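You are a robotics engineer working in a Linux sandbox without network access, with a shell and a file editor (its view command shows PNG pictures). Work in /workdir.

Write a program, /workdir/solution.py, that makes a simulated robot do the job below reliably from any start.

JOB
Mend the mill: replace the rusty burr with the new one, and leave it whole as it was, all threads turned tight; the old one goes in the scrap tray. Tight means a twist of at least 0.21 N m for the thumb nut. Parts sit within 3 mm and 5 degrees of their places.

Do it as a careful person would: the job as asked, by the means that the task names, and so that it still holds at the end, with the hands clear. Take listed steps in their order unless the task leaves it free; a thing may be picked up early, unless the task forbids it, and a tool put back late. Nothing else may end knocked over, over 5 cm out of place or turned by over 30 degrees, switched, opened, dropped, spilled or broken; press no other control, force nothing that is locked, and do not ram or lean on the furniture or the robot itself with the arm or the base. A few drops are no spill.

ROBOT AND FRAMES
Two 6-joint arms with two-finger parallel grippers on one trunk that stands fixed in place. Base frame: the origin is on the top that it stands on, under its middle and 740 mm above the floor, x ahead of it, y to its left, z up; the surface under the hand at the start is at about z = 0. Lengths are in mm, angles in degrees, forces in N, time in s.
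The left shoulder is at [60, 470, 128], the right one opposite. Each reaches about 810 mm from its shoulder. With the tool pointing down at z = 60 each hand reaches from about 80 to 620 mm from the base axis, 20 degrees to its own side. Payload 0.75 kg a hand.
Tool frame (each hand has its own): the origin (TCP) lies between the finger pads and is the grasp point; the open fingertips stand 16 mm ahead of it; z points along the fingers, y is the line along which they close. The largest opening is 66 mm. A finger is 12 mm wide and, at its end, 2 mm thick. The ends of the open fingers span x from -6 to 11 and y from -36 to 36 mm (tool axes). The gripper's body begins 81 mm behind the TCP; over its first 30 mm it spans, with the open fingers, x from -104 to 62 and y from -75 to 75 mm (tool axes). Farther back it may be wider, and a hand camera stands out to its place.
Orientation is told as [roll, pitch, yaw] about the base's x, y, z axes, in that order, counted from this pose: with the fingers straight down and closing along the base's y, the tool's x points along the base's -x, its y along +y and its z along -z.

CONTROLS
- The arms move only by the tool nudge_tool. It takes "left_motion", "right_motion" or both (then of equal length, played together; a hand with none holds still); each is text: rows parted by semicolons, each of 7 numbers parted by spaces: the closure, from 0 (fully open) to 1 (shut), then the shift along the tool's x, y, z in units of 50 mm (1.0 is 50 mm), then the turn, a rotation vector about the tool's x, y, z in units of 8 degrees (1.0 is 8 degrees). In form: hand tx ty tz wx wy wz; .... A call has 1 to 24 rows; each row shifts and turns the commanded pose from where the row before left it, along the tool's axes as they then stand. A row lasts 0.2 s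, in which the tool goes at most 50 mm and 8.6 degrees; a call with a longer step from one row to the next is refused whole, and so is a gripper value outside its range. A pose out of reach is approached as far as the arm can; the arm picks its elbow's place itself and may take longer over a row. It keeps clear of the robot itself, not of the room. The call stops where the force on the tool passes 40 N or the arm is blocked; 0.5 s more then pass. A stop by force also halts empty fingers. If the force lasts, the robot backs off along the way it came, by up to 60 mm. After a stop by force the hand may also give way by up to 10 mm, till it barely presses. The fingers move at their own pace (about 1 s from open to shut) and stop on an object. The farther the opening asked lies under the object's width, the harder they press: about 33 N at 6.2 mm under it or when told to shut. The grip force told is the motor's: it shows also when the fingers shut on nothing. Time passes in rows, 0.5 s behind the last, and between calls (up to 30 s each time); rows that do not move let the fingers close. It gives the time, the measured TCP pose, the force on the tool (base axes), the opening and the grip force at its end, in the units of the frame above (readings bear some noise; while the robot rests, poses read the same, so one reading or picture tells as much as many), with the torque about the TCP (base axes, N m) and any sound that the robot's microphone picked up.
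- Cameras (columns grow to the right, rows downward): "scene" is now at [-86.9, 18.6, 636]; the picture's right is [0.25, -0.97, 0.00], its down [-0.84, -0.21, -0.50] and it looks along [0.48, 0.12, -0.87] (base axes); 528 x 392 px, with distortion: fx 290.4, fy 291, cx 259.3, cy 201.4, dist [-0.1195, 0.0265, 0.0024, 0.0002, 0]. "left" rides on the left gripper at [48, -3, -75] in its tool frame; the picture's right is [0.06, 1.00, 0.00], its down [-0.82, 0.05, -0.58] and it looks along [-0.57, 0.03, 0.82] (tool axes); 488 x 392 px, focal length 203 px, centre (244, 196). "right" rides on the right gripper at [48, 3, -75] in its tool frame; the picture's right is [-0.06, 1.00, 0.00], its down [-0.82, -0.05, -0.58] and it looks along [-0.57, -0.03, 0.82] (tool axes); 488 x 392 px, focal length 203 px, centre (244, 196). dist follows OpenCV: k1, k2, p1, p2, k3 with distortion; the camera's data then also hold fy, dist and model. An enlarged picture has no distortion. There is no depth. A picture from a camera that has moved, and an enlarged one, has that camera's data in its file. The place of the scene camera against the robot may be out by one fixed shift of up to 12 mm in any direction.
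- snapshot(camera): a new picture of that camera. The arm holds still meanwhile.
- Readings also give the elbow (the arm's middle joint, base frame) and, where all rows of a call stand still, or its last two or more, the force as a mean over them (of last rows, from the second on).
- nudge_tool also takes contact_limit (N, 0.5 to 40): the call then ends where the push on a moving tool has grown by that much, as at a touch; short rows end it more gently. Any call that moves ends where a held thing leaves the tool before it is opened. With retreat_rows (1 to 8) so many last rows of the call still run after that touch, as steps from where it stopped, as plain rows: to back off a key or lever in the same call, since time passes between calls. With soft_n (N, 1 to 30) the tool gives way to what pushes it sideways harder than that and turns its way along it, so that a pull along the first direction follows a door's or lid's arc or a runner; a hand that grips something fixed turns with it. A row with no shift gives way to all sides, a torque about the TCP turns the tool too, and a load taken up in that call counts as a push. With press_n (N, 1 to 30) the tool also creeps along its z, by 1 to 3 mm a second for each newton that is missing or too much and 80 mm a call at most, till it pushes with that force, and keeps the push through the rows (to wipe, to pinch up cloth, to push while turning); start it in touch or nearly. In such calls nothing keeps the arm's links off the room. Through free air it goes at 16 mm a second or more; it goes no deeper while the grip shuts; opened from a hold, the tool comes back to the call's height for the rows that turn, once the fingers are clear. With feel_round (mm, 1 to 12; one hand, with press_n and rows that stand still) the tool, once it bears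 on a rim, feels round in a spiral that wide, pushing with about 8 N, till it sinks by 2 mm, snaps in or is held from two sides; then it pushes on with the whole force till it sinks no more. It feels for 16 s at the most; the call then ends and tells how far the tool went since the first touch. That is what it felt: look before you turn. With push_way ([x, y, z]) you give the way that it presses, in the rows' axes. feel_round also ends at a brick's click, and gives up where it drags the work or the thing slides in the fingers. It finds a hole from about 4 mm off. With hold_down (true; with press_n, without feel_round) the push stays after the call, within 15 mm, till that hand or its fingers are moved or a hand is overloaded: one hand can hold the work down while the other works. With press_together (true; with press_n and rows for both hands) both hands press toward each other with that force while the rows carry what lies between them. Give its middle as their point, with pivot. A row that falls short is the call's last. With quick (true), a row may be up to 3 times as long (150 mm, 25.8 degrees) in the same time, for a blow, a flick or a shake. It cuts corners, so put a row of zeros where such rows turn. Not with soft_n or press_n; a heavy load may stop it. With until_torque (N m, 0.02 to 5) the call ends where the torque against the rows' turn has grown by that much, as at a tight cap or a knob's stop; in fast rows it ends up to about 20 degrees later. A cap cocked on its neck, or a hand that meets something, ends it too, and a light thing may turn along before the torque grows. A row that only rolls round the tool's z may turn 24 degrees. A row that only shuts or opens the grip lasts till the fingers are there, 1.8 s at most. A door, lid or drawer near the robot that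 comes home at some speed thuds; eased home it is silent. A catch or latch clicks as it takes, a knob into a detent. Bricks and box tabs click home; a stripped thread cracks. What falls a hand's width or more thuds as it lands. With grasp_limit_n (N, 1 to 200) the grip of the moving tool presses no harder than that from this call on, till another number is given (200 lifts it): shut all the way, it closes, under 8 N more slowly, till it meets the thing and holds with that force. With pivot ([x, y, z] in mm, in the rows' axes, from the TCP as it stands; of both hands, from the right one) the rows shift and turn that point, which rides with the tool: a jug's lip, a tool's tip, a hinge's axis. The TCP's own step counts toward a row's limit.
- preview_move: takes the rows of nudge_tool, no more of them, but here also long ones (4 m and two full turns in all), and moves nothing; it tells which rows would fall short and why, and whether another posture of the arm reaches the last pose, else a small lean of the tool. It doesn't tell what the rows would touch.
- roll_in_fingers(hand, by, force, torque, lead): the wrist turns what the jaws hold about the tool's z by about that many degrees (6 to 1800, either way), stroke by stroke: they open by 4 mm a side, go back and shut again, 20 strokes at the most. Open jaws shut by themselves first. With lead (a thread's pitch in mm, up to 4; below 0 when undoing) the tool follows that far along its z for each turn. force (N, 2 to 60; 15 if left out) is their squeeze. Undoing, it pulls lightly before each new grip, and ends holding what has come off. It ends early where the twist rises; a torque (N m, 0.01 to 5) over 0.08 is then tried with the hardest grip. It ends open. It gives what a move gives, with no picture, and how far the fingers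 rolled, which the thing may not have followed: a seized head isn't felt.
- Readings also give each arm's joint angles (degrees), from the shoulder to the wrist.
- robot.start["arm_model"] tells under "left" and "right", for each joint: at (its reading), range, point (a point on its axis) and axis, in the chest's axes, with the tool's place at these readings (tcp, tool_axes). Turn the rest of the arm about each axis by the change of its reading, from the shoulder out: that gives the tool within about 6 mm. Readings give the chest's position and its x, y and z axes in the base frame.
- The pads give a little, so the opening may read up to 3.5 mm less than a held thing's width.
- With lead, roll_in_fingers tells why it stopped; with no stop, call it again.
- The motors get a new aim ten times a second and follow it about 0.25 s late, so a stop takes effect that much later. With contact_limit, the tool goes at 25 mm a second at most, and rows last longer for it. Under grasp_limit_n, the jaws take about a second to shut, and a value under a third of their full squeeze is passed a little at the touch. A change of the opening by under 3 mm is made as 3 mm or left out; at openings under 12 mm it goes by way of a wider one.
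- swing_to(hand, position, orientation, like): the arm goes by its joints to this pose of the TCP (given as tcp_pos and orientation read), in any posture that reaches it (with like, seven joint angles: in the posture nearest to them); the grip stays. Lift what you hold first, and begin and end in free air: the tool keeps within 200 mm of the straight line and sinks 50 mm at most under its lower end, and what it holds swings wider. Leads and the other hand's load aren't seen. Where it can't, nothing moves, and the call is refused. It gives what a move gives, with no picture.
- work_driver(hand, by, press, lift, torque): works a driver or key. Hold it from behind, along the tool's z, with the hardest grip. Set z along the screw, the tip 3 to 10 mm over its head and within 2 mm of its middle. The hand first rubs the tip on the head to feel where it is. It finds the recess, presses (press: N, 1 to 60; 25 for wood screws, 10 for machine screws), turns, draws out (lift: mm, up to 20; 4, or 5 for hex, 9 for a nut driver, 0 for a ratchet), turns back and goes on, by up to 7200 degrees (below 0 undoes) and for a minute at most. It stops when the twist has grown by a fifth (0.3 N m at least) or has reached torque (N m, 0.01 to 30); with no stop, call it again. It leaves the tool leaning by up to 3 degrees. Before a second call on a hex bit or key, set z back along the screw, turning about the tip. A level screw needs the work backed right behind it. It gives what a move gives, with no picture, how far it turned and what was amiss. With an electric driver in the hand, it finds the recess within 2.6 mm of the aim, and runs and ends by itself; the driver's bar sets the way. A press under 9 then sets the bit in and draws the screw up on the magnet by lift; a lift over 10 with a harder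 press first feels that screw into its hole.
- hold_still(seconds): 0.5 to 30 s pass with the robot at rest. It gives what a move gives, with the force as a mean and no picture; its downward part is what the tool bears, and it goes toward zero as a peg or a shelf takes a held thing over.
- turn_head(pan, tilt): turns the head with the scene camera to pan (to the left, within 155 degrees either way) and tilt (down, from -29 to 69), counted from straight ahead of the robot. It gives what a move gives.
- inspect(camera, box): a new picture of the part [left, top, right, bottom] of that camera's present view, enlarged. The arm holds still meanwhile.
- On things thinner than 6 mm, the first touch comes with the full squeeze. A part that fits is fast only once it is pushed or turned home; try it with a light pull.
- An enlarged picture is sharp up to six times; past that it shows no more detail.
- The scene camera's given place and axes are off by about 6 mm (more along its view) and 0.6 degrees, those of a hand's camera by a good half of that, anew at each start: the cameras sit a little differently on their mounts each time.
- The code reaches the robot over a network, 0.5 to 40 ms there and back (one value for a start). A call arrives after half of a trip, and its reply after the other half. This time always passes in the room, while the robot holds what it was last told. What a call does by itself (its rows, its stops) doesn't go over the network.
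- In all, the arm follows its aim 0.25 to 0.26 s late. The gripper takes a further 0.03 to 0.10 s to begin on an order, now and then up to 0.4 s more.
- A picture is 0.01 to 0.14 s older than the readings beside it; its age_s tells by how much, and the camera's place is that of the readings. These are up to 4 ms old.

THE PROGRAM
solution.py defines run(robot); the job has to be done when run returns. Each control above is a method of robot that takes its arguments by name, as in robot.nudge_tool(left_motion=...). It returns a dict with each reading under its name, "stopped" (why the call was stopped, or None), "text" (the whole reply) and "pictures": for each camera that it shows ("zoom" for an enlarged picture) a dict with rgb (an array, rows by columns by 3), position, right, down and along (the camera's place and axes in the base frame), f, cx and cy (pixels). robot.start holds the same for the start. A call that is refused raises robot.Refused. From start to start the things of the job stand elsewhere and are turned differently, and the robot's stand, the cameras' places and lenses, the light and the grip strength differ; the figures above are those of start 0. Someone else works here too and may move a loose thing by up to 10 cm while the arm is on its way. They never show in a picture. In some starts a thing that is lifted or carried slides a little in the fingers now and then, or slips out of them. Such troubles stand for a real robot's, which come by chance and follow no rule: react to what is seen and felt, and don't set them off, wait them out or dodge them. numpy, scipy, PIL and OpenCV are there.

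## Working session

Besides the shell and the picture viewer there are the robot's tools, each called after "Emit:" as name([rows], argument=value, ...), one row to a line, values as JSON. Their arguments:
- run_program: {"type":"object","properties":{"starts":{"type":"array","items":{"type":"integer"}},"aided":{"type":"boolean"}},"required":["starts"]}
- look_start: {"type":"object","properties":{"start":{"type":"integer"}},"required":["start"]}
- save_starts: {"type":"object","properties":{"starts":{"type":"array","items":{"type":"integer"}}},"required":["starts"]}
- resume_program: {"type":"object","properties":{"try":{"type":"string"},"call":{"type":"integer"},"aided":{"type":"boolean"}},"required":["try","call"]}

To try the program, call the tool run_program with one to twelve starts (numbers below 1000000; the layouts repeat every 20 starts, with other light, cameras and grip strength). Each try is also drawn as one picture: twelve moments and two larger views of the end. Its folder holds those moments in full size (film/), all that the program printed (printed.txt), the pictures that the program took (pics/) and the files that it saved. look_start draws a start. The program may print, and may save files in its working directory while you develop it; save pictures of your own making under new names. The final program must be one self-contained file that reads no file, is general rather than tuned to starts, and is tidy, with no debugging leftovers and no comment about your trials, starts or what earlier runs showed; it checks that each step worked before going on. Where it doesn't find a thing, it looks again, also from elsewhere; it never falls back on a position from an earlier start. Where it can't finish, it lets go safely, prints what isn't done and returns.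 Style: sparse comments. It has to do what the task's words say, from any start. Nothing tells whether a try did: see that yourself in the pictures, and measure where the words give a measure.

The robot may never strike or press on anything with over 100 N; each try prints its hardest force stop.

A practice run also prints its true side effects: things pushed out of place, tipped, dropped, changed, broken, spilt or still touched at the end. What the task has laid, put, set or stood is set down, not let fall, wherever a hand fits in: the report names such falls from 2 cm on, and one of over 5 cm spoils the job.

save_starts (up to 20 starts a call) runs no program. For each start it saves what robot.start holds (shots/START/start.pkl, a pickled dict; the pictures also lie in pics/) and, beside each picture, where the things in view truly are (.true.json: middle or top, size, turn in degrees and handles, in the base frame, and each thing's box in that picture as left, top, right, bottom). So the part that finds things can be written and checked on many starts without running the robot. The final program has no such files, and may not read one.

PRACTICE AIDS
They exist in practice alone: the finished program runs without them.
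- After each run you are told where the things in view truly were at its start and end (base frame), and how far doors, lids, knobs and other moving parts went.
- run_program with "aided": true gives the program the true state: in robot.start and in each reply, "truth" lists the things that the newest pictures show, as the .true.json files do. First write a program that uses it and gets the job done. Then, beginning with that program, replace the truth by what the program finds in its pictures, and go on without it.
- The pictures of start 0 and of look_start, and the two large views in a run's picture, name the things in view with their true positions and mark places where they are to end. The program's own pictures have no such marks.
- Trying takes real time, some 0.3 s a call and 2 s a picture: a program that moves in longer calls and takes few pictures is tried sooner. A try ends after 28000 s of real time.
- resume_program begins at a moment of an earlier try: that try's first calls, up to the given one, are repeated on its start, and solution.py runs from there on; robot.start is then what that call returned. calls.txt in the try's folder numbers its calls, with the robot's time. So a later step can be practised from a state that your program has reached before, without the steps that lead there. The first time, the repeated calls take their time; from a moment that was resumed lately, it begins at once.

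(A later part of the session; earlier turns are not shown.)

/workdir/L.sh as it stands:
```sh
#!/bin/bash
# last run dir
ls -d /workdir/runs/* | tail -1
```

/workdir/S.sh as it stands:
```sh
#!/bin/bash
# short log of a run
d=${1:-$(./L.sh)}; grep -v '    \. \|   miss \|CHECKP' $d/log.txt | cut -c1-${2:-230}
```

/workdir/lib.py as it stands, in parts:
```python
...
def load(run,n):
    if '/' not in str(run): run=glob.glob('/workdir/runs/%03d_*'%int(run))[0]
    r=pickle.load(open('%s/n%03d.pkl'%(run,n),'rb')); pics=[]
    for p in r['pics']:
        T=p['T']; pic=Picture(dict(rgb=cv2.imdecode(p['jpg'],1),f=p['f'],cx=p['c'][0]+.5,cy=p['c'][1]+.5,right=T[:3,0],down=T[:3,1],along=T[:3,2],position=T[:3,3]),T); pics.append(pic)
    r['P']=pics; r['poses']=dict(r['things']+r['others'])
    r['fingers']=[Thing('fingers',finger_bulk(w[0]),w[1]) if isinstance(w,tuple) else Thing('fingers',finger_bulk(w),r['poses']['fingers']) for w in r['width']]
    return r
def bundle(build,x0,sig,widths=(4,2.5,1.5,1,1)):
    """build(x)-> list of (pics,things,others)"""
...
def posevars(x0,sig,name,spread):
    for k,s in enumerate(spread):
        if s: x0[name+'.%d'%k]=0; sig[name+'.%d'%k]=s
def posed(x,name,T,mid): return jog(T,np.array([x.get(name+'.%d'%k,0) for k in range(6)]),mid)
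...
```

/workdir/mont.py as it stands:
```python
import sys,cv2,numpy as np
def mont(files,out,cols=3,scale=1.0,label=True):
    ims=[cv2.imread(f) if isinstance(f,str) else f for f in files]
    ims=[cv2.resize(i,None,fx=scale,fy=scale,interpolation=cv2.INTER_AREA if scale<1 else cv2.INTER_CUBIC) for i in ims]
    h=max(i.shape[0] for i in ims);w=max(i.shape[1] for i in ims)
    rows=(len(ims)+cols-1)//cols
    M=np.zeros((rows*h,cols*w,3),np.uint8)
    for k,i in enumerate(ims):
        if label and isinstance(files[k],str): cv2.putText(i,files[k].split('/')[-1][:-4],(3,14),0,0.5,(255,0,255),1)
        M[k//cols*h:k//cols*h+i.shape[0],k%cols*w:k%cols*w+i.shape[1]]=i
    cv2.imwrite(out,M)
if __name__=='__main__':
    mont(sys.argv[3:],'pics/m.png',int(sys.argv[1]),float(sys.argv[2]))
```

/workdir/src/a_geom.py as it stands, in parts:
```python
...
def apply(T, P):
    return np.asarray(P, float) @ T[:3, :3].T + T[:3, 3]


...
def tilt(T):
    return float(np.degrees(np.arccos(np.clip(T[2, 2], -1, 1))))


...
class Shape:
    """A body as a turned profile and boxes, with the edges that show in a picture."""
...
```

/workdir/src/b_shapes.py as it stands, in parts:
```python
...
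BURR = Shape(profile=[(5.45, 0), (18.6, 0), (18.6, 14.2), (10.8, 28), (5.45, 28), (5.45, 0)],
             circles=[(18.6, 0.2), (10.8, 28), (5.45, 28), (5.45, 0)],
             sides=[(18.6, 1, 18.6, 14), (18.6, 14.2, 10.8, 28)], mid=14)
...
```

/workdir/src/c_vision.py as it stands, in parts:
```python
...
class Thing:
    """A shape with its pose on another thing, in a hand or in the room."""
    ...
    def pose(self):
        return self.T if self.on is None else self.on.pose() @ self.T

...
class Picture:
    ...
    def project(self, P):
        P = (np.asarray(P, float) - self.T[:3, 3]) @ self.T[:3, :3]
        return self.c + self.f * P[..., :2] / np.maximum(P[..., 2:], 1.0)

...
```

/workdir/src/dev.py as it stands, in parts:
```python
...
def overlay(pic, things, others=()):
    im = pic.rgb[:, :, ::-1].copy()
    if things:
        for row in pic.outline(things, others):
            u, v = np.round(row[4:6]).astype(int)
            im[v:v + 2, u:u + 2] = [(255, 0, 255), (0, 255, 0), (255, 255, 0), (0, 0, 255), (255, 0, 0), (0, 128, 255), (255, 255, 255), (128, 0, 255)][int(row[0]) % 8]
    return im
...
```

```bash
cd /workdir && cat src/a_geom.py src/e_table.py
```

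```text
"""Replaces the rusty burr of a coffee mill with the new one and puts the mill together again."""
from itertools import product

import cv2
import numpy as np
from scipy.optimize import least_squares
from scipy.spatial.transform import Rotation

DOWN = np.diag([-1.0, 1.0, -1.0])
UP = np.array([0.0, 0.0, 1.0])


class Trouble(Exception):
    """A step that could not be done."""


class Slip(Trouble):
    """A part is not where it should be, in the fingers or out of them."""


class Stuck(Trouble):
    """A part does not move along the shaft."""


class Awkward(Trouble):
    """A part needs another grip than the one that was chosen."""


class Astray(Trouble):
    """The mill or the tray has been moved."""


# ---------------------------------------------------------------- geometry (mm, degrees)

def frame(R=None, p=(0, 0, 0)):
    T = np.eye(4)
    if R is not None:
        T[:3, :3] = R
    T[:3, 3] = p
    return T


def inv(T):
    return frame(T[:3, :3].T, -T[:3, :3].T @ T[:3, 3])


def apply(T, P):
    return np.asarray(P, float) @ T[:3, :3].T + T[:3, 3]


def turn(v):
    return Rotation.from_rotvec(v, degrees=True).as_matrix()


def rotvec(R):
    return Rotation.from_matrix(R).as_rotvec(degrees=True)


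def unit(v):
    v = np.asarray(v, float)
    return v / np.maximum(np.linalg.norm(v, axis=-1, keepdims=True), 1e-9)


def norm(v):
    return float(np.linalg.norm(v))


def wrap(angle):
    return (angle + 180) % 360 - 180


def bearing(v):
    return float(np.degrees(np.arctan2(v[1], v[0])))


def upright(x=0.0, y=0.0, z=0.0, yaw=0.0):
    return frame(turn([0, 0, yaw]), [x, y, z])


def tilt(T):
    return float(np.degrees(np.arccos(np.clip(T[2, 2], -1, 1))))


def hand_at(p, yaw, pitch=0.0):
    """Tool pose with the fingers down, leaning forward along the yaw by pitch."""
    return frame(turn([0, 0, yaw]) @ turn([0, -pitch, 0]) @ DOWN, p)


def gap(A, B):
    """Shift and turn from A to B, in the outer frame's axes."""
    return np.r_[B[:3, 3] - A[:3, 3], rotvec(B[:3, :3] @ A[:3, :3].T)]


def moved(T, d):
    d = np.r_[d, np.zeros(6 - len(d))]
    return frame(turn(d[3:]) @ T[:3, :3], T[:3, 3] + d[:3])


def raised(T, dz):
    return moved(T, [0, 0, dz])


def erect(T, height=0.0):
    """T set upright about the point at that height on its z."""
    return upright(*apply(T, [0, 0, height]) - [0, 0, height], bearing(T[:3, 0]))


def jog(T, d, height=0.0):
    """T shifted and turned in its own axes, about the point at that height on its z."""
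    R, pivot = turn(d[3:]), np.array([0, 0, height])
    return T @ frame(R, d[:3] + pivot - R @ pivot)


class Shape:
    """A body as a turned profile and boxes, with the edges that show in a picture."""

    def __init__(self, profile=(), boxes=(), circles=(), sides=(), lines=(), rods=(), mid=0.0):
        self.profile, self.boxes, self.mid = profile, boxes, mid
        self.circles, self.sides, self.lines, self.rods = circles, sides, lines, rods

    def edges(self, eye, scale):
        """Rows of point and tangent, about five pixels apart."""
        out = [np.zeros((0, 6))]

        def line(a, b):
            n = int(np.clip(norm(b - a) * scale / 5, 2, 80))
            out.append(np.c_[a + (np.arange(n)[:, None] + 0.5) / n * (b - a), np.tile(unit(b - a), (n, 1))])

        for r, z, *centre in self.circles:
            n = int(np.clip(2 * np.pi * r * scale / 5, 16, 200))
            c, s = np.cos(np.arange(n) * 2 * np.pi / n), np.sin(np.arange(n) * 2 * np.pi / n)
            out.append(np.c_[r * c + sum(centre), r * s, np.full(n, z), -s, c, np.zeros(n)])
        for r0, z0, r1, z1, *centre in self.sides:
            axis = np.array([sum(centre), 0.0])
            q = (r0 + (r1 - r0) * (eye[2] - z0) / (z1 - z0)) / max(norm(eye[:2] - axis), 1e-6)
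            for sign in (-1, 1) if abs(q) < 0.98 else ():
                a = np.radians(bearing(eye[:2] - axis)) + sign * np.arccos(q)
                u = np.array([np.cos(a), np.sin(a)])
                line(np.r_[axis + r0 * u, z0], np.r_[axis + r1 * u, z1])
        for a, b in self.lines:
            line(np.array(a, float), np.array(b, float))
        for a, b, r, n1, n2 in self.rods:
            n = unit(np.cross(b - a, a - eye))
            n *= np.sign(n @ (n1 + n2))
            if min(n @ n1, n @ n2) > 0:
                line(a + r * n, b + r * n)
        return np.vstack(out)

    def hides(self, eye, P):
        d = P - eye
        end = 1 - 1.2 / np.linalg.norm(d, axis=1)
        d = np.where(np.abs(d) < 1e-9, 1e-9, d)
        hit = np.zeros(len(P), bool)
        for (r0, z0), (r1, z1) in zip(self.profile[:-1], self.profile[1:]):
            if z0 == z1:
                t = (z0 - eye[2]) / d[:, 2]
                r = np.hypot(eye[0] + t * d[:, 0], eye[1] + t * d[:, 1])
                hit |= (t > 0) & (t < end) & (r > min(r0, r1)) & (r < max(r0, r1))
                continue
            slope = (r1 - r0) / (z1 - z0)
            r = r0 + slope * (eye[2] - z0)
            a = d[:, 0] ** 2 + d[:, 1] ** 2 - (slope * d[:, 2]) ** 2 + 1e-12
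            b = d[:, :2] @ eye[:2] - slope * d[:, 2] * r
            disc = b * b - a * (eye[:2] @ eye[:2] - r * r)
            for sign in (-1, 1):
                t = (-b + sign * np.sqrt(np.abs(disc))) / a
                z = eye[2] + t * d[:, 2]
                hit |= (disc > 0) & (t > 0) & (t < end) & (z > min(z0, z1)) & (z < max(z0, z1))
        for low, high in self.boxes:
            ta, tb = (np.array(low) - eye) / d, (np.array(high) - eye) / d
            t0, t1 = np.minimum(ta, tb).max(1), np.maximum(ta, tb).min(1)
            hit |= (t0 < t1) & (t0 > 0) & (t0 < end)
        return hit

    def distance(self, P):
        """How near the nearest of the points comes to the body."""
        out = [np.maximum(np.array(low) - P, P - high).max(1) for low, high in self.boxes]
        if self.profile:
            r, z = np.array(self.profile).T
            out.append(np.max([np.hypot(P[:, 0], P[:, 1]) - r.max(), z.min() - P[:, 2], P[:, 2] - z.max()], 0))
        return float(np.min(out))

    def extent(self, T):
        """The lowest and the highest z of the body at that pose."""
        z = [apply(T, corners(box))[:, 2] for box in self.boxes]
        z += [T[2, 3] + T[2, 2] * h + np.array([-r, r]) * norm(T[2, :2]) for r, h in self.profile]
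        return float(np.concatenate(z).min()), float(np.concatenate(z).max())


def corners(box):
    return np.array(list(product(*zip(*box))), float)


def slab(half, z0, z1, r):
    """The rounded long edges of a square plate."""
    rods, h = [], half - r
    for k in range(4):
        R = turn([0, 0, 90 * k])
        for z, up in ((z1 - r, 1), (z0 + r, -1)):
            rods.append((R @ [h, 3 - h, z], R @ [h, h - 3, z], r, R[:, 0], np.array([0, 0, up])))
    return rods


def square(half, z, half_y=None):
    c = [(sx * half, sy * (half_y or half), z) for sx, sy in ((1, 1), (-1, 1), (-1, -1), (1, -1))]
    return list(zip(c, c[1:] + c[:1]))


def finger_edges(width):
    lines = []
    for side in (-1, 1):
        a, b, c, d, e = ([x, side * (width / 2 - 0.13 + y), z] for x, y, z in
                         ((14.3, 15.9, -15), (8.9, 1.5, 15), (8.9, 0, 15), (-1.1, 0, 15), (-19.4, 5.2, -35)))
        lines += [(a, b), (c, d), (d, e)]
    return Shape(lines=lines)


def finger_bulk(width):
    boxes, y = [], width / 2 - 0.8
    for x0, x1, thick, z0, z1 in ((-5, 11.5, 7.5, 6, 16), (-9, 13.5, 13, -4, 6), (-13, 15, 18, -15, -4),
                                  (-21, 19, 28, -35, -15), (-32, 24, 50, -70, -35)):
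        boxes += [((x0, y, z0), (x1, y + thick, z1)), ((x0, -y - thick, z0), (x1, -y, z1))]
    return Shape(boxes=boxes)



# ---------------------------------------------------------------- the table, seen from above

# A tint is a range of hue, of saturation and of brightness, against the table's white.
STEEL = (-180, 180), (0, 0.22), (0.2, 0.85)
BRASS = (28, 62), (0.35, 2), (0.25, 9)
RUST = (5, 32), (0.35, 2), (0.15, 0.9)
IRON = (-180, 180), (0, 0.3), (0, 0.45)
RED = (-14, 14), (0.4, 2), (0.3, 9)


class Map:
    """A picture laid flat at a height: where the table is bare, and what stands out on it."""

    CELL = 3.0

    def __init__(self, pic, z=0.0):
        self.xy = np.stack(np.meshgrid(np.arange(-200, 700, self.CELL), np.arange(-800, 800, self.CELL),
                                       indexing='ij'), -1)
        uv = pic.project(np.dstack([self.xy, np.full(self.xy.shape[:2], z)])).astype(np.float32)
        self.seen = pic.inside(uv) & (cv2.remap(pic.rgb.max(2), uv, None, cv2.INTER_NEAREST) > 0)
        rgb = cv2.remap(pic.img, uv, None, cv2.INTER_LINEAR)
        light = rgb[self.seen].min(1)
        rgb = rgb / np.median(rgb[self.seen][light >= np.percentile(light, 65)], 0)
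        self.hue, self.colour, self.light = cv2.split(cv2.cvtColor(rgb.astype(np.float32), cv2.COLOR_RGB2HSV))
        steep = cv2.morphologyEx(self.light, cv2.MORPH_GRADIENT, np.ones((3, 3)))
        self.bare = self.seen & (self.colour < 0.16) & (self.light > 0.5) & (steep < 0.09)
        self.room = self.depth(self.bare)
        self.top = self.depth(self.depth(self.room < 45) < 45 + 150) > 150

    def depth(self, mask):
        """How far each cell lies inside the mask."""
        return np.minimum(cv2.distanceTransform(mask.astype(np.uint8), cv2.DIST_L2, 5), 999) * self.CELL

    def cell(self, p):
        index = np.round((np.asarray(p)[:2] - self.xy[0, 0]) / self.CELL).astype(int)
        return tuple(np.clip(index, 0, np.array(self.seen.shape) - 1))

    def tinted(self, tint):
        mask = self.seen.copy()
        for value, (low, high) in zip((wrap(self.hue), self.colour, self.light), tint):
            mask &= (value >= low) & (value <= high)
        return mask

    def tray(self):
        mask = cv2.morphologyEx(self.tinted(RED).astype(np.uint8), cv2.MORPH_CLOSE, np.ones((5, 5)))
        count, label, stats, _ = cv2.connectedComponentsWithStats(mask)
        for k in np.flatnonzero(stats[:, cv2.CC_STAT_AREA] * self.CELL ** 2 > 7000):
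            centre, size, yaw = cv2.minAreaRect(self.xy[label == k].astype(np.float32))
            if abs(max(size) - 122) < 18 and abs(min(size) - 102) < 18:
                return upright(*centre, 0, yaw + 90 * (size[0] < size[1]))
        return None

    def blobs(self, tint, radius):
        """Scores and places, best first, where a patch of that tint and size stands out."""
        mask = self.tinted(tint) & (self.room < 6)
        half = int(2 * radius / self.CELL)
        r = np.hypot(*np.mgrid[-half:half + 1, -half:half + 1]) * self.CELL / radius
        inner, outer = r < 0.9, (r > 1.4) & (r < 2)
        score = cv2.filter2D(mask.astype(np.float32), -1, inner / inner.sum())
        score -= cv2.filter2D((mask | (self.light < 0.3)).astype(np.float32), -1, 1.2 * outer / outer.sum())
        found = []
        while score.max() > 0.1 and len(found) < 40:
            peak = np.unravel_index(score.argmax(), score.shape)
            found.append((float(score[peak]), self.xy[peak]))
            cv2.circle(score, (int(peak[1]), int(peak[0])), half, 0, -1)
        return found
```

```bash
cd /workdir && python3 mont.py 2 1.6 runs/031_start4/n042_0_sight.jpg runs/031_start4/n042_1_sight.jpg runs/031_start4/n043_0_inspect.jpg runs/031_start4/n043_1_inspect.jpg; grep "NOTE 4[123]\|TRUTH" runs/031_start4/log.txt | sed -n '/NOTE 41/,/NOTE 43/p' | cut -c1-220;  grep -A3 "NOTE 43" runs/031_start4/log.txt | cut -c1-200
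```

```text
[389] NOTE 41 sight all 0.73 mil 0.86 sha 0.69 new 0.49 rin 0.51 [204.62 -10.71   0.94] [  0.03  -0.04 -66.62]
[399] TRUTH hopper [208.0, -21.0, 145.0] -62.00 0 mill [208.0, -21.0, 99.0]
[402] NOTE 42 sight all 0.59 mil 0.65 sha 0.66 new 0.46 rin 0.33 [204.87 -10.45  -0.3 ] [  0.46   0.11 -66.77]
[402] NOTE 43 inspect hopper 0.68 0.73 [ -3.77   5.07 116.32   1.06   1.07   0.  ] False
[402] NOTE 43 inspect hopper 0.68 0.73 [ -3.77   5.07 116.32   1.06   1.07   0.  ] False
[402] TRUTH hopper [208.0, -21.0, 145.0] -62.00 0 mill [208.0, -21.0, 99.0]
[402] TRUTH mill [208.0, -21.0, 99.0] -67.00 0 mill [208.0, -21.0, 99.0]
[402] CHECKPOINT step402 real 720
```

View /workdir/pics/m.png

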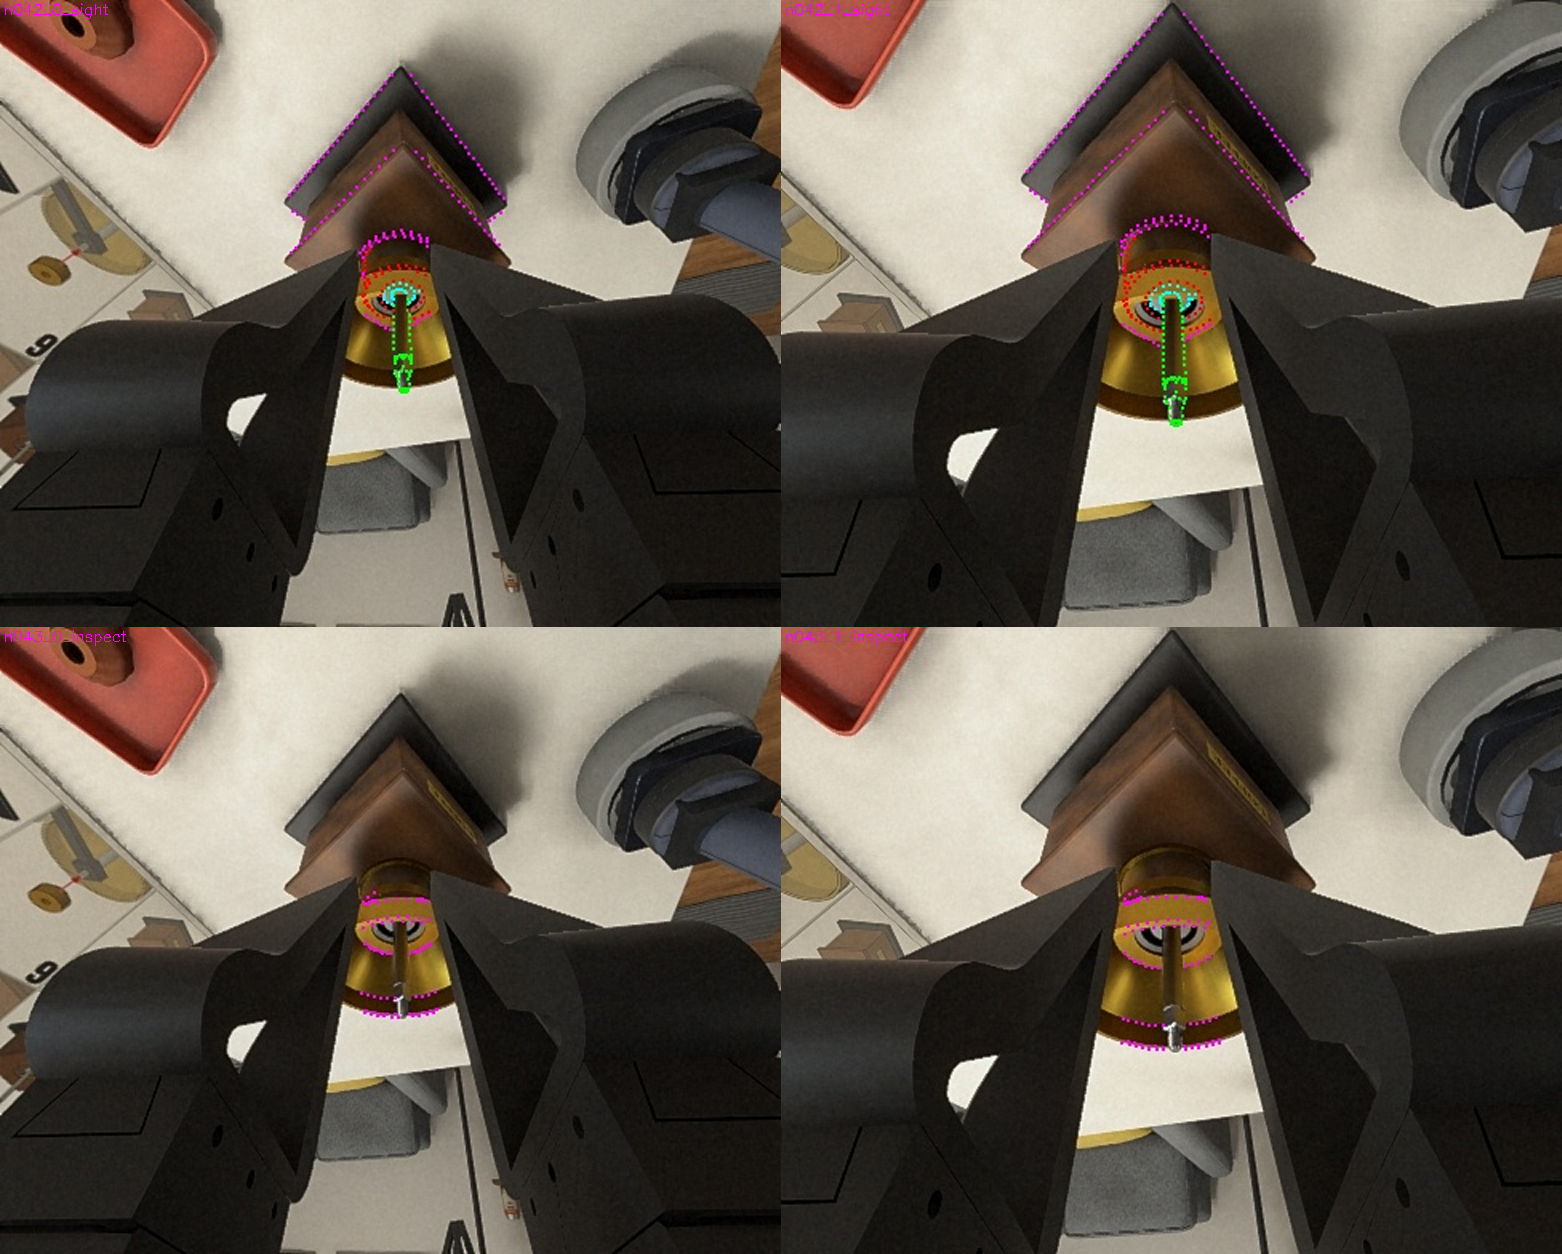

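```bash
cd /workdir && ./S.sh runs/031_start1 200 | sed 's/\s\+/ /g' | awk '/TROUBLE/{f=1} f' | grep -v "TRUTH \(rusty\|ring\|hopper\|crank\|thumb\|mill\)" | head -50; ls runs/031_start1/*.bin | xargs -n1 basename | tr '\n' ' '
```

```text
[237] TROUBLE Slip stopped in row 5 (left hand): the held thing left the tool; the commanded pose is now the measured one new burr
[237] TRUTH new burr [214.0, 412.0, 16.0] 123.00 117 mill [260.0, 131.0, 99.0]
[243] NOTE 24 mill 0.82 [266.08 137.07 -0.18] -114.11 0.13
[243] leaflet 0.78 [534.17 198.79 133.8 ] -3.28
[245] NOTE 25 recognise new burr 0.61 [205.64 415.84 21.89] 115.58 [(0.61, 116), (0.47, 150), (0.55, 119), (0.37, 153), (0.6, 116), (0.45, 152), (0.51, 121), (0.44, 5)]
[246] NOTE 26 recognise new burr 0.49 [321.61 508.51 28.79] 125.94 [(0.23, 120), (0.22, 131), (0.38, 127), (0.49, 126), (0.36, 64), (0.33, 118), (0.31, 150), (0.28, 3)]
[247] NOTE 27 recognise new burr 0.55 [204.8 407.33 35. ] 145.44 [(0.48, 150), (0.25, 125), (0.5, 144), (0.44, 149), (0.55, 145), (0.54, 146), (0.48, 87), (0.34, 9)]
[248] NOTE 28 recognise new burr 0.48 [237.73 221.73 24.3 ] 113.31 [(0.48, 113), (0.37, 94), (0.35, 43), (0.3, 85), (0.05, 40), (0.33, 151), (0.41, 81), (0.29, 8)]
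[251] NOTE 29 locate new burr 0.44 [207.63 416.11 23.14] 117.90
[251] NOTE 30 recognise new burr 0.53 [187.08 402.99 20.56] 70.27 [(0.53, 70), (0.49, 118), (0.4, 13), (0.47, 118), (0.46, 24), (0.5, 76), (0.4, 22), (0.4, 13)]
[252] NOTE 31 locate new burr 0.48 [186.97 403.26 19.08] 70.64
[252] TROUBLE Awkward the new burr is not where it was new burr
[252] TRUTH new burr [214.0, 412.0, 16.0] 123.00 117 mill [260.0, 131.0, 99.0]
[255] NOTE 32 mill 0.83 [266.12 137.16 0. ] -114.12 0.02
[255] leaflet 0.79 [534.24 198.9 133.69] -3.25
[257] NOTE 33 recognise new burr 0.48 [205.78 416.07 21.79] 116.07 [(0.48, 116), (0.34, 149), (0.41, 119), (0.3, 150), (0.35, 150), (0.48, 116), (0.41, 146), (0.33, 3)]
[258] NOTE 34 recognise new burr 0.48 [321.65 508.34 28.98] 125.93 [(0.34, 119), (0.28, 125), (0.41, 127), (0.35, 65), (0.28, 118), (0.48, 126), (0.3, 151), (0.29, 3)]
[259] NOTE 35 recognise new burr 0.42 [204.73 407.13 35.29] 145.48 [(0.35, 150), (0.36, 148), (0.28, 151), (0.35, 87), (0.42, 145), (0.41, 146), (0.26, 152), (0.19, 5)]
[260] NOTE 36 recognise new burr 0.50 [353.62 455.62 17.91] 53.24 [(0.3, 118), (0.37, 130), (0.46, 126), (-0.03, 112), (0.5, 53), (0.05, 21), (0.47, 97), (0.33, 9)]
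[263] NOTE 37 recognise new burr 0.52 [202.75 415.79 21.62] 115.53 [(0.52, 116), (0.39, 140), (0.29, 149), (0.44, 145), (0.36, 153), (0.51, 116), (0.41, 149), (0.31, 8)]
[264] NOTE 38 recognise new burr 0.49 [318.06 508.76 28.44] 124.74 [(0.25, 120), (0.29, 123), (0.29, 130), (0.49, 125), (0.35, 66), (0.35, 119), (0.3, 50), (0.28, 6)]
[265] NOTE 39 recognise new burr 0.38 [209.18 414.15 27.54] 120.60 [(0.35, 147), (0.34, 148), (0.35, 154), (0.38, 121), (0.23, 149), (0.27, 149), (0.3, 114), (0.19, 3)]
[268] NOTE 40 recognise new burr 0.43 [210.78 211.37 20.16] 82.35 [(0.34, 94), (0.43, 82), (0.3, 92), (0.32, 67), (0.4, 90), (0.28, 149), (0.3, 118), (0.25, 9)]
[269] NOTE 41 recognise new burr 0.45 [219.37 78.97 112.23] 65.02 [(0.41, 64), (0.31, 119), (0.45, 65), (0.31, 115), (0.34, 48), (0.27, 42), (0.39, 54), (0.29, 4)]
[270] NOTE 42 recognise new burr 0.52 [243.07 130.59 108.69] 54.08 [(0.44, 39), (0.46, 85), (0.45, 77), (0.44, 37), (0.47, 148), (0.4, 86), (0.52, 54), (0.44, 6)]
[273] NOTE 43 recognise new burr 0.53 [203.98 415.46 22.35] 117.94 [(0.41, 146), (0.53, 118), (0.42, 147), (0.49, 118), (0.24, 150), (0.44, 154), (0.47, 118), (0.28, 7)]
[274] NOTE 44 recognise new burr 0.48 [319.72 509.59 27.98] 123.74 [(0.43, 124), (0.31, 72), (0.48, 124), (0.32, 130), (0.35, 147), (0.37, 84), (0.35, 145), (0.29, 2)]
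[275] NOTE 45 recognise new burr 0.40 [208.22 412.97 29.62] 122.28 [(0.29, 145), (0.28, 150), (0.37, 145), (0.4, 122), (0.27, 83), (0.32, 95), (0.3, 156), (0.26, 11)]
[278] NOTE 46 recognise new burr 0.39 [297.14 50.13 26.51] 118.84 [(0.39, 119), (0.34, 66), (0.28, 117), (0.3, 46), (0.36, 21), (0.33, 86), (0.24, 43), (0.32, 5)]
[279] NOTE 47 recognise new burr 0.40 [130.46 -49.41 26.25] 118.60 [(0.3, 124), (0.33, 123), (0.36, 111), (0.37, 76), (0.4, 119), (0.36, 40), (0.29, 70), (0.03, 8)]
[280] NOTE 48 recognise new burr 0.50 [168.45 89.38 24.22] 113.63 [(0.5, 114), (0.28, 86), (0.27, 88), (0.22, 67), (0.33, 67), (0.33, 87), (0.3, 91), (0.28, 3)]
[283] NOTE 49 recognise new burr 0.45 [205.03 416.59 21.26] 115.95 [(0.45, 116), (0.43, 117), (0.18, 119), (0.32, 89), (0.28, 128), (0.36, 135), (0.23, 147), (0.25, 12)]
[284] NOTE 50 recognise new burr 0.45 [205.13 416.65 21.19] 115.75 [(0.45, 116), (0.13, 125), (0.43, 116), (0.24, 141), (0.34, 87), (0.29, 139), (0.33, 41), (0.21, 10)]
[285] NOTE 51 recognise new burr 0.48 [320.01 507.94 29.07] 127.54 [(0.46, 122), (0.21, 122), (0.31, 52), (0.35, 121), (0.35, 148), (0.35, 117), (0.48, 128), (0.27, 5)]
[288] NOTE 52 recognise new burr 0.54 [258.74 148.03 92.07] 1.06 [(0.54, 1), (0.32, 22), (0.36, 142), (0.33, 148), (0.25, 180), (0.28, 149), (0.28, 150), (0.54, 1)]
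[289] NOTE 53 recognise new burr 0.48 [245.01 208.67 20.27] 93.79 [(0.48, 94), (0.35, 90), (0.33, 89), (0.3, 71), (0.19, 92), (0.29, 86), (0.02, 22), (0.21, 2)]
[290] NOTE 54 recognise new burr 0.41 [195.34 98.41 20.74] 95.51 [(0.26, 90), (0.22, 67), (0.34, 90), (0.19, 122), (0.41, 96), (0.19, 76), (0.26, 116), (0.2, 4)]
[293] NOTE 55 recognise new burr 0.43 [265.85 148.84 93.26] 2.71 [(0.42, 29), (0.43, 3), (0.35, 21), (0.32, 21), (0.22, 88), (0.31, 121), (0.29, 152), (0.43, 3)]
[294] NOTE 56 recognise new burr 0.54 [327.59 177.62 22.68] 70.90 [(0.31, 89), (0.43, 85), (0.09, 75), (0.54, 71), (0.1, 28), (0.3, 91), (0.03, 22), (-0.09, 5)]
[295] NOTE 57 recognise new burr 0.33 [293.88 208.17 24.96] 91.47 [(0.3, 90), (0.33, 91), (0.3, 91), (-0.03, 77), (0.23, 89), (-0.02, 151), (-0.04, 91), (-0.09, 6)]
[298] NOTE 58 recognise new burr 0.37 [215.72 226.53 21.39] 72.75 [(0.26, 91), (0.24, 69), (0.37, 73), (0.27, 89), (0.29, 78), (0.22, 96), (0.23, 44), (-0.04, 1)]
[299] NOTE 59 recognise new burr 0.38 [338.63 192.43 19.96] 88.98 [(0.31, 74), (0.37, 71), (-0.0, 53), (0.26, 91), (0.33, 124), (0.38, 89), (-0.01, 54), (0.24, 10)]
[300] NOTE 60 recognise new burr 0.26 [388.58 494.26 2.06] 6.07 [(0.25, 68), (0.25, 126), (0.14, 90), (0.25, 70), (0.23, 118), (0.26, 6), (0.2, 65), (0.26, 6)]
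[303] NOTE 61 recognise new burr 0.32 [301.38 157.46 110.29] 66.10 [(0.28, 68), (0.3, 117), (0.17, 150), (0.22, 68), (0.22, 156), (0.32, 66), (0.18, 50), (0.22, 3)]
[304] NOTE 62 recognise new burr 0.29 [258.56 64.45 18.85] 89.46 [(0.29, 89), (0.24, 119), (0.23, 121), (0.25, 90), (0.22, 116), (0.23, 113), (0.2, 71), (0.17, 1)]
[305] NOTE 63 recognise new burr 0.23 [232.95 76.99 22.6 ] 90.37 [(0.23, 90), (0.21, 121), (0.23, 119), (0.19, 117), (0.14, 95), (0.14, 90), (0.19, 118), (0.18, 2)]
[308] NOTE 64 recognise new burr 0.26 [212.5 221.92 23.96] 64.17 [(0.26, 64), (0.24, 92), (0.24, 90), (0.22, 87), (0.21, 64), (0.22, 46), (0.2, 119), (0.22, 2)]
[309] NOTE 65 recognise new burr 0.44 [409.78 222.73 15.69] 45.39 [(0.44, 45), (0.26, 49), (0.36, 91), (0.36, 90), (0.26, 156), (0.26, 149), (0.33, 89), (0.22, 6)]
[310] NOTE 66 recognise new burr 0.31 [ 51.13 182.32 9.22] 26.10 [(0.01, 25), (0.21, 70), (0.18, 94), (0.22, 90), (0.23, 152), (-0.09, 150), (0.31, 26), (-0.09, 4)]
[313] NOTE 67 recognise new burr 0.34 [321.8 504.89 4.86] 22.62 [(0.27, 89), (0.34, 23), (0.24, 89), (0.29, 69), (0.26, 148), (0.21, 53), (0.21, 116), (0.23, 4)]
ck_step0.bin ck_step112.bin ck_step125.bin ck_step144.bin ck_step157.bin ck_step178.bin ck_step190.bin ck_step212.bin ck_step226.bin ck_step236.bin ck_step239.bin ck_step248.bin ck_step252.bin ck_step354.bin ck_step360.bin ck_step398.bin ck_step436.bin ck_step439.bin ck_step482.bin ck_step486.bin ck_step5.bin ck_step500.bin ck_step578.bin ck_step616.bin ck_step705.bin ck_step710.bin ck_step73.bin ck_step81.bin ck_step810.bin ck_step96.bin 
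```

```bash
cd /workdir && cat > t16.py <<'E'
from lib import *
ims=[]
for n,k in ((25,0),(29,0),(29,1)):
    r=load('runs/031_start1',n); p=r['P'][k]
    cv2.imwrite('pics/a%d_%d.png'%(n,k),p.rgb[:,:,::-1]); ims+=['pics/a%d_%d.png'%(n,k),glob.glob('runs/031_start1/n%03d_%d_*.jpg'%(n,k))[0]]
os.system('python3 mont.py 2 1.3 '+' '.join(ims))
E
python3 t16.py
```

```text
(no output)
```

View /workdir/pics/m.png

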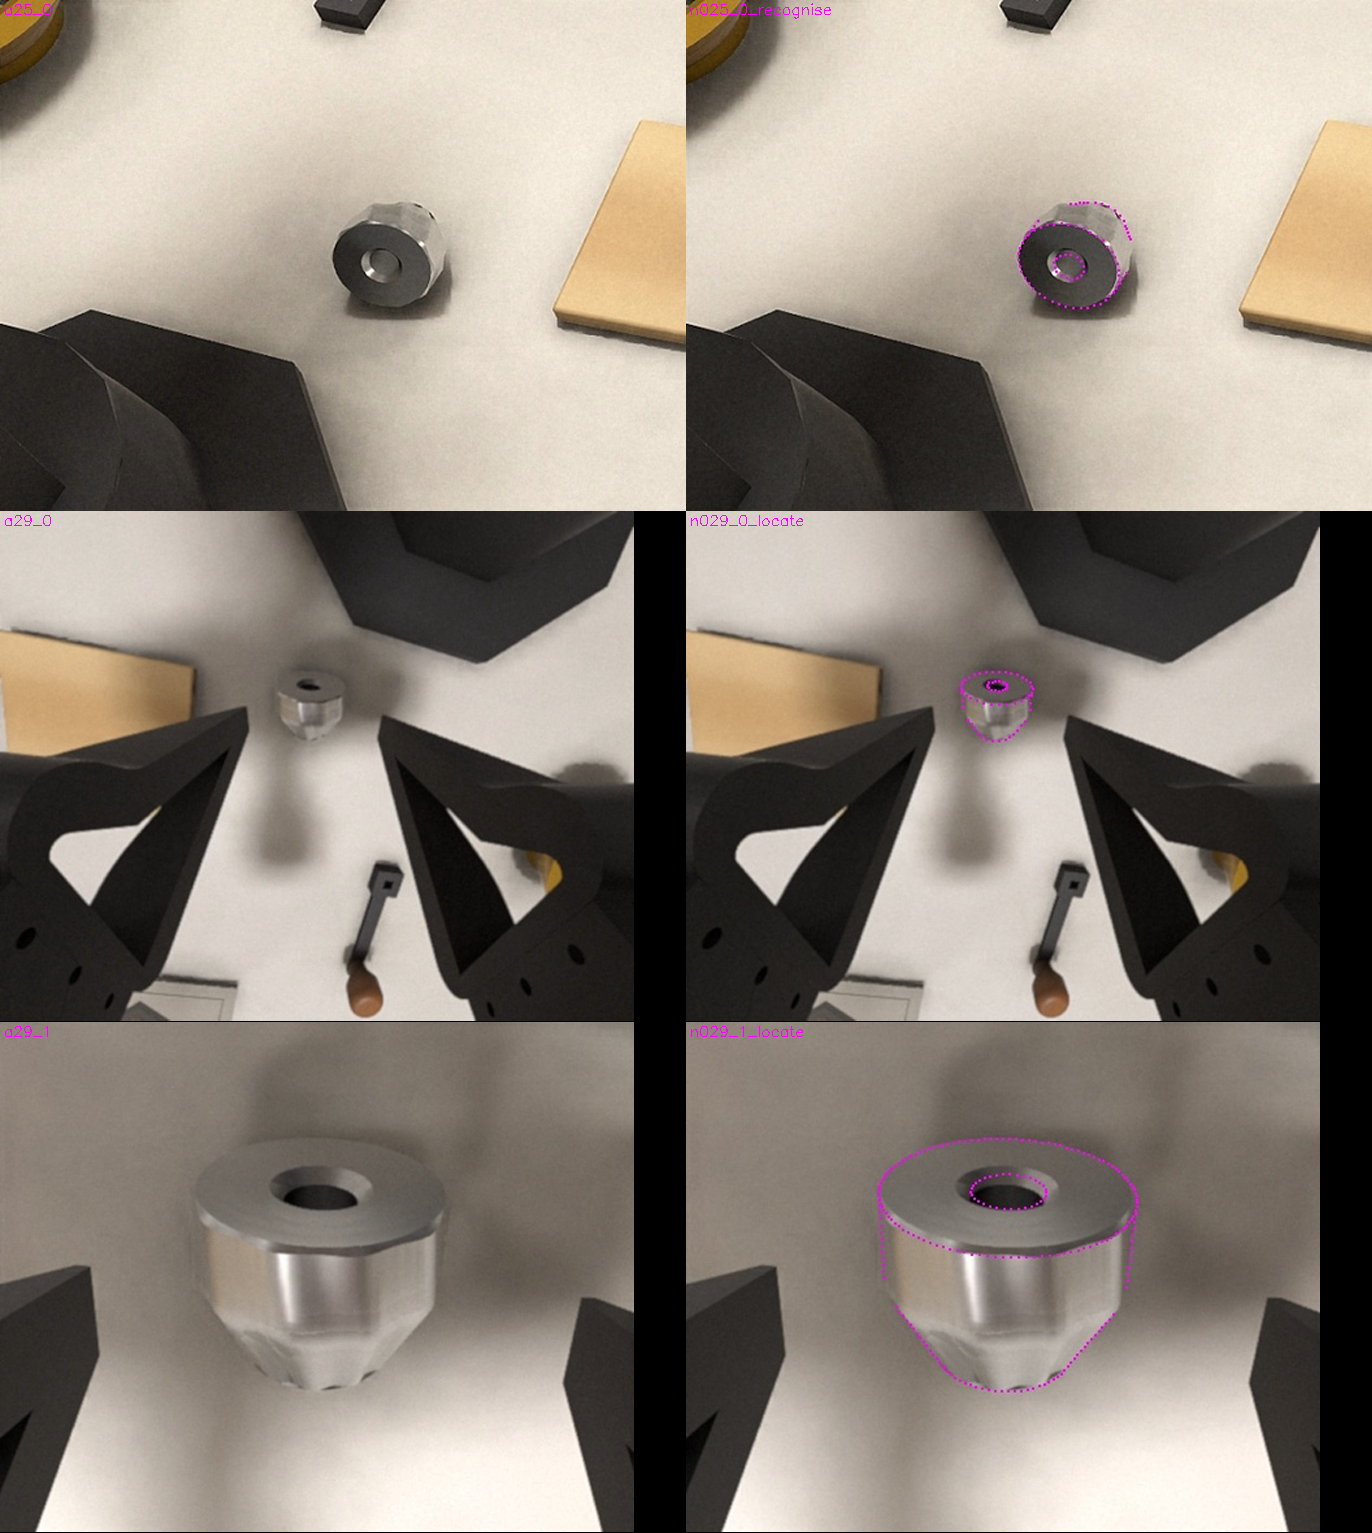

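```bash
cd /workdir && cat > t17.py <<'E'
from lib import *
rs=[load('runs/031_start1',n) for n in (25,29,49)]
def shape(x):
    return Shape(profile=BURR.profile,circles=[(x['r0'],0),(10.8,28),(5.45,28),(x['rc'],0),(5.45,x['zc'])],sides=[(x['rs'],1,x['rs'],x['zs']),(x['rs'],x['zs'],x['rt'],28)],mid=14)
x0=dict(r0=18,rc=7.2,zc=1.8,rs=18,zs=14.2,rt=10.8); sig=dict(r0=.5,rc=.5,zc=.5,rs=.5,zs=1,rt=.5)
for i in range(3): posevars(x0,sig,'p%d'%i,[3,3,3,4,4,0])
def build(x):
    s=shape(x); s.profile=[(x['rc'],0),(x['r0'],0),(x['rs'],1),(x['rs'],x['zs']),(10.8,28),(5.45,28),(5.45,x['zc']),(x['rc'],0)]
    return [(r['P'],[Thing('b',s,posed(x,'p%d'%i,r['poses']['new burr'],14))],r['fingers']) for i,r in enumerate(rs)]
x,sd=bundle(build,x0,sig,(4,3,2,1.5,1,1))
print({k:(round(v,2),round(sd[k],2)) for k,v in x.items() if '.' not in k})
fs=[]
for i,(pics,things,o) in enumerate(build(x)):
    p=pics[-1]; im=overlay(p,things,o); uv=p.project(apply(things[0].pose(),[0,0,14])).astype(int); im=im[max(0,uv[1]-130):uv[1]+130,max(0,uv[0]-130):uv[0]+130]
    cv2.imwrite('pics/b%d.png'%i,im); fs.append('pics/b%d.png'%i); print(things[0].pose()[:3,3],tilt(things[0].pose()))
os.system('python3 mont.py 3 2 '+' '.join(fs))
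E
python3 t17.py
```

```text
match 0.701529305037334
{'r0': (np.float64(17.94), np.float64(0.09)), 'rc': (np.float64(7.37), np.float64(0.09)), 'zc': (np.float64(2.09), np.float64(0.12)), 'rs': (np.float64(17.59), np.float64(0.1)), 'zs': (np.float64(15.63), np.float64(0.38)), 'rt': (np.float64(11.0), np.float64(0.21))}
[205.46 415.69  22.8 ] 117.53570407584152
[207.29 415.81  23.97] 116.5919814003012
[204.85 416.4   22.06] 117.52163175757393
```

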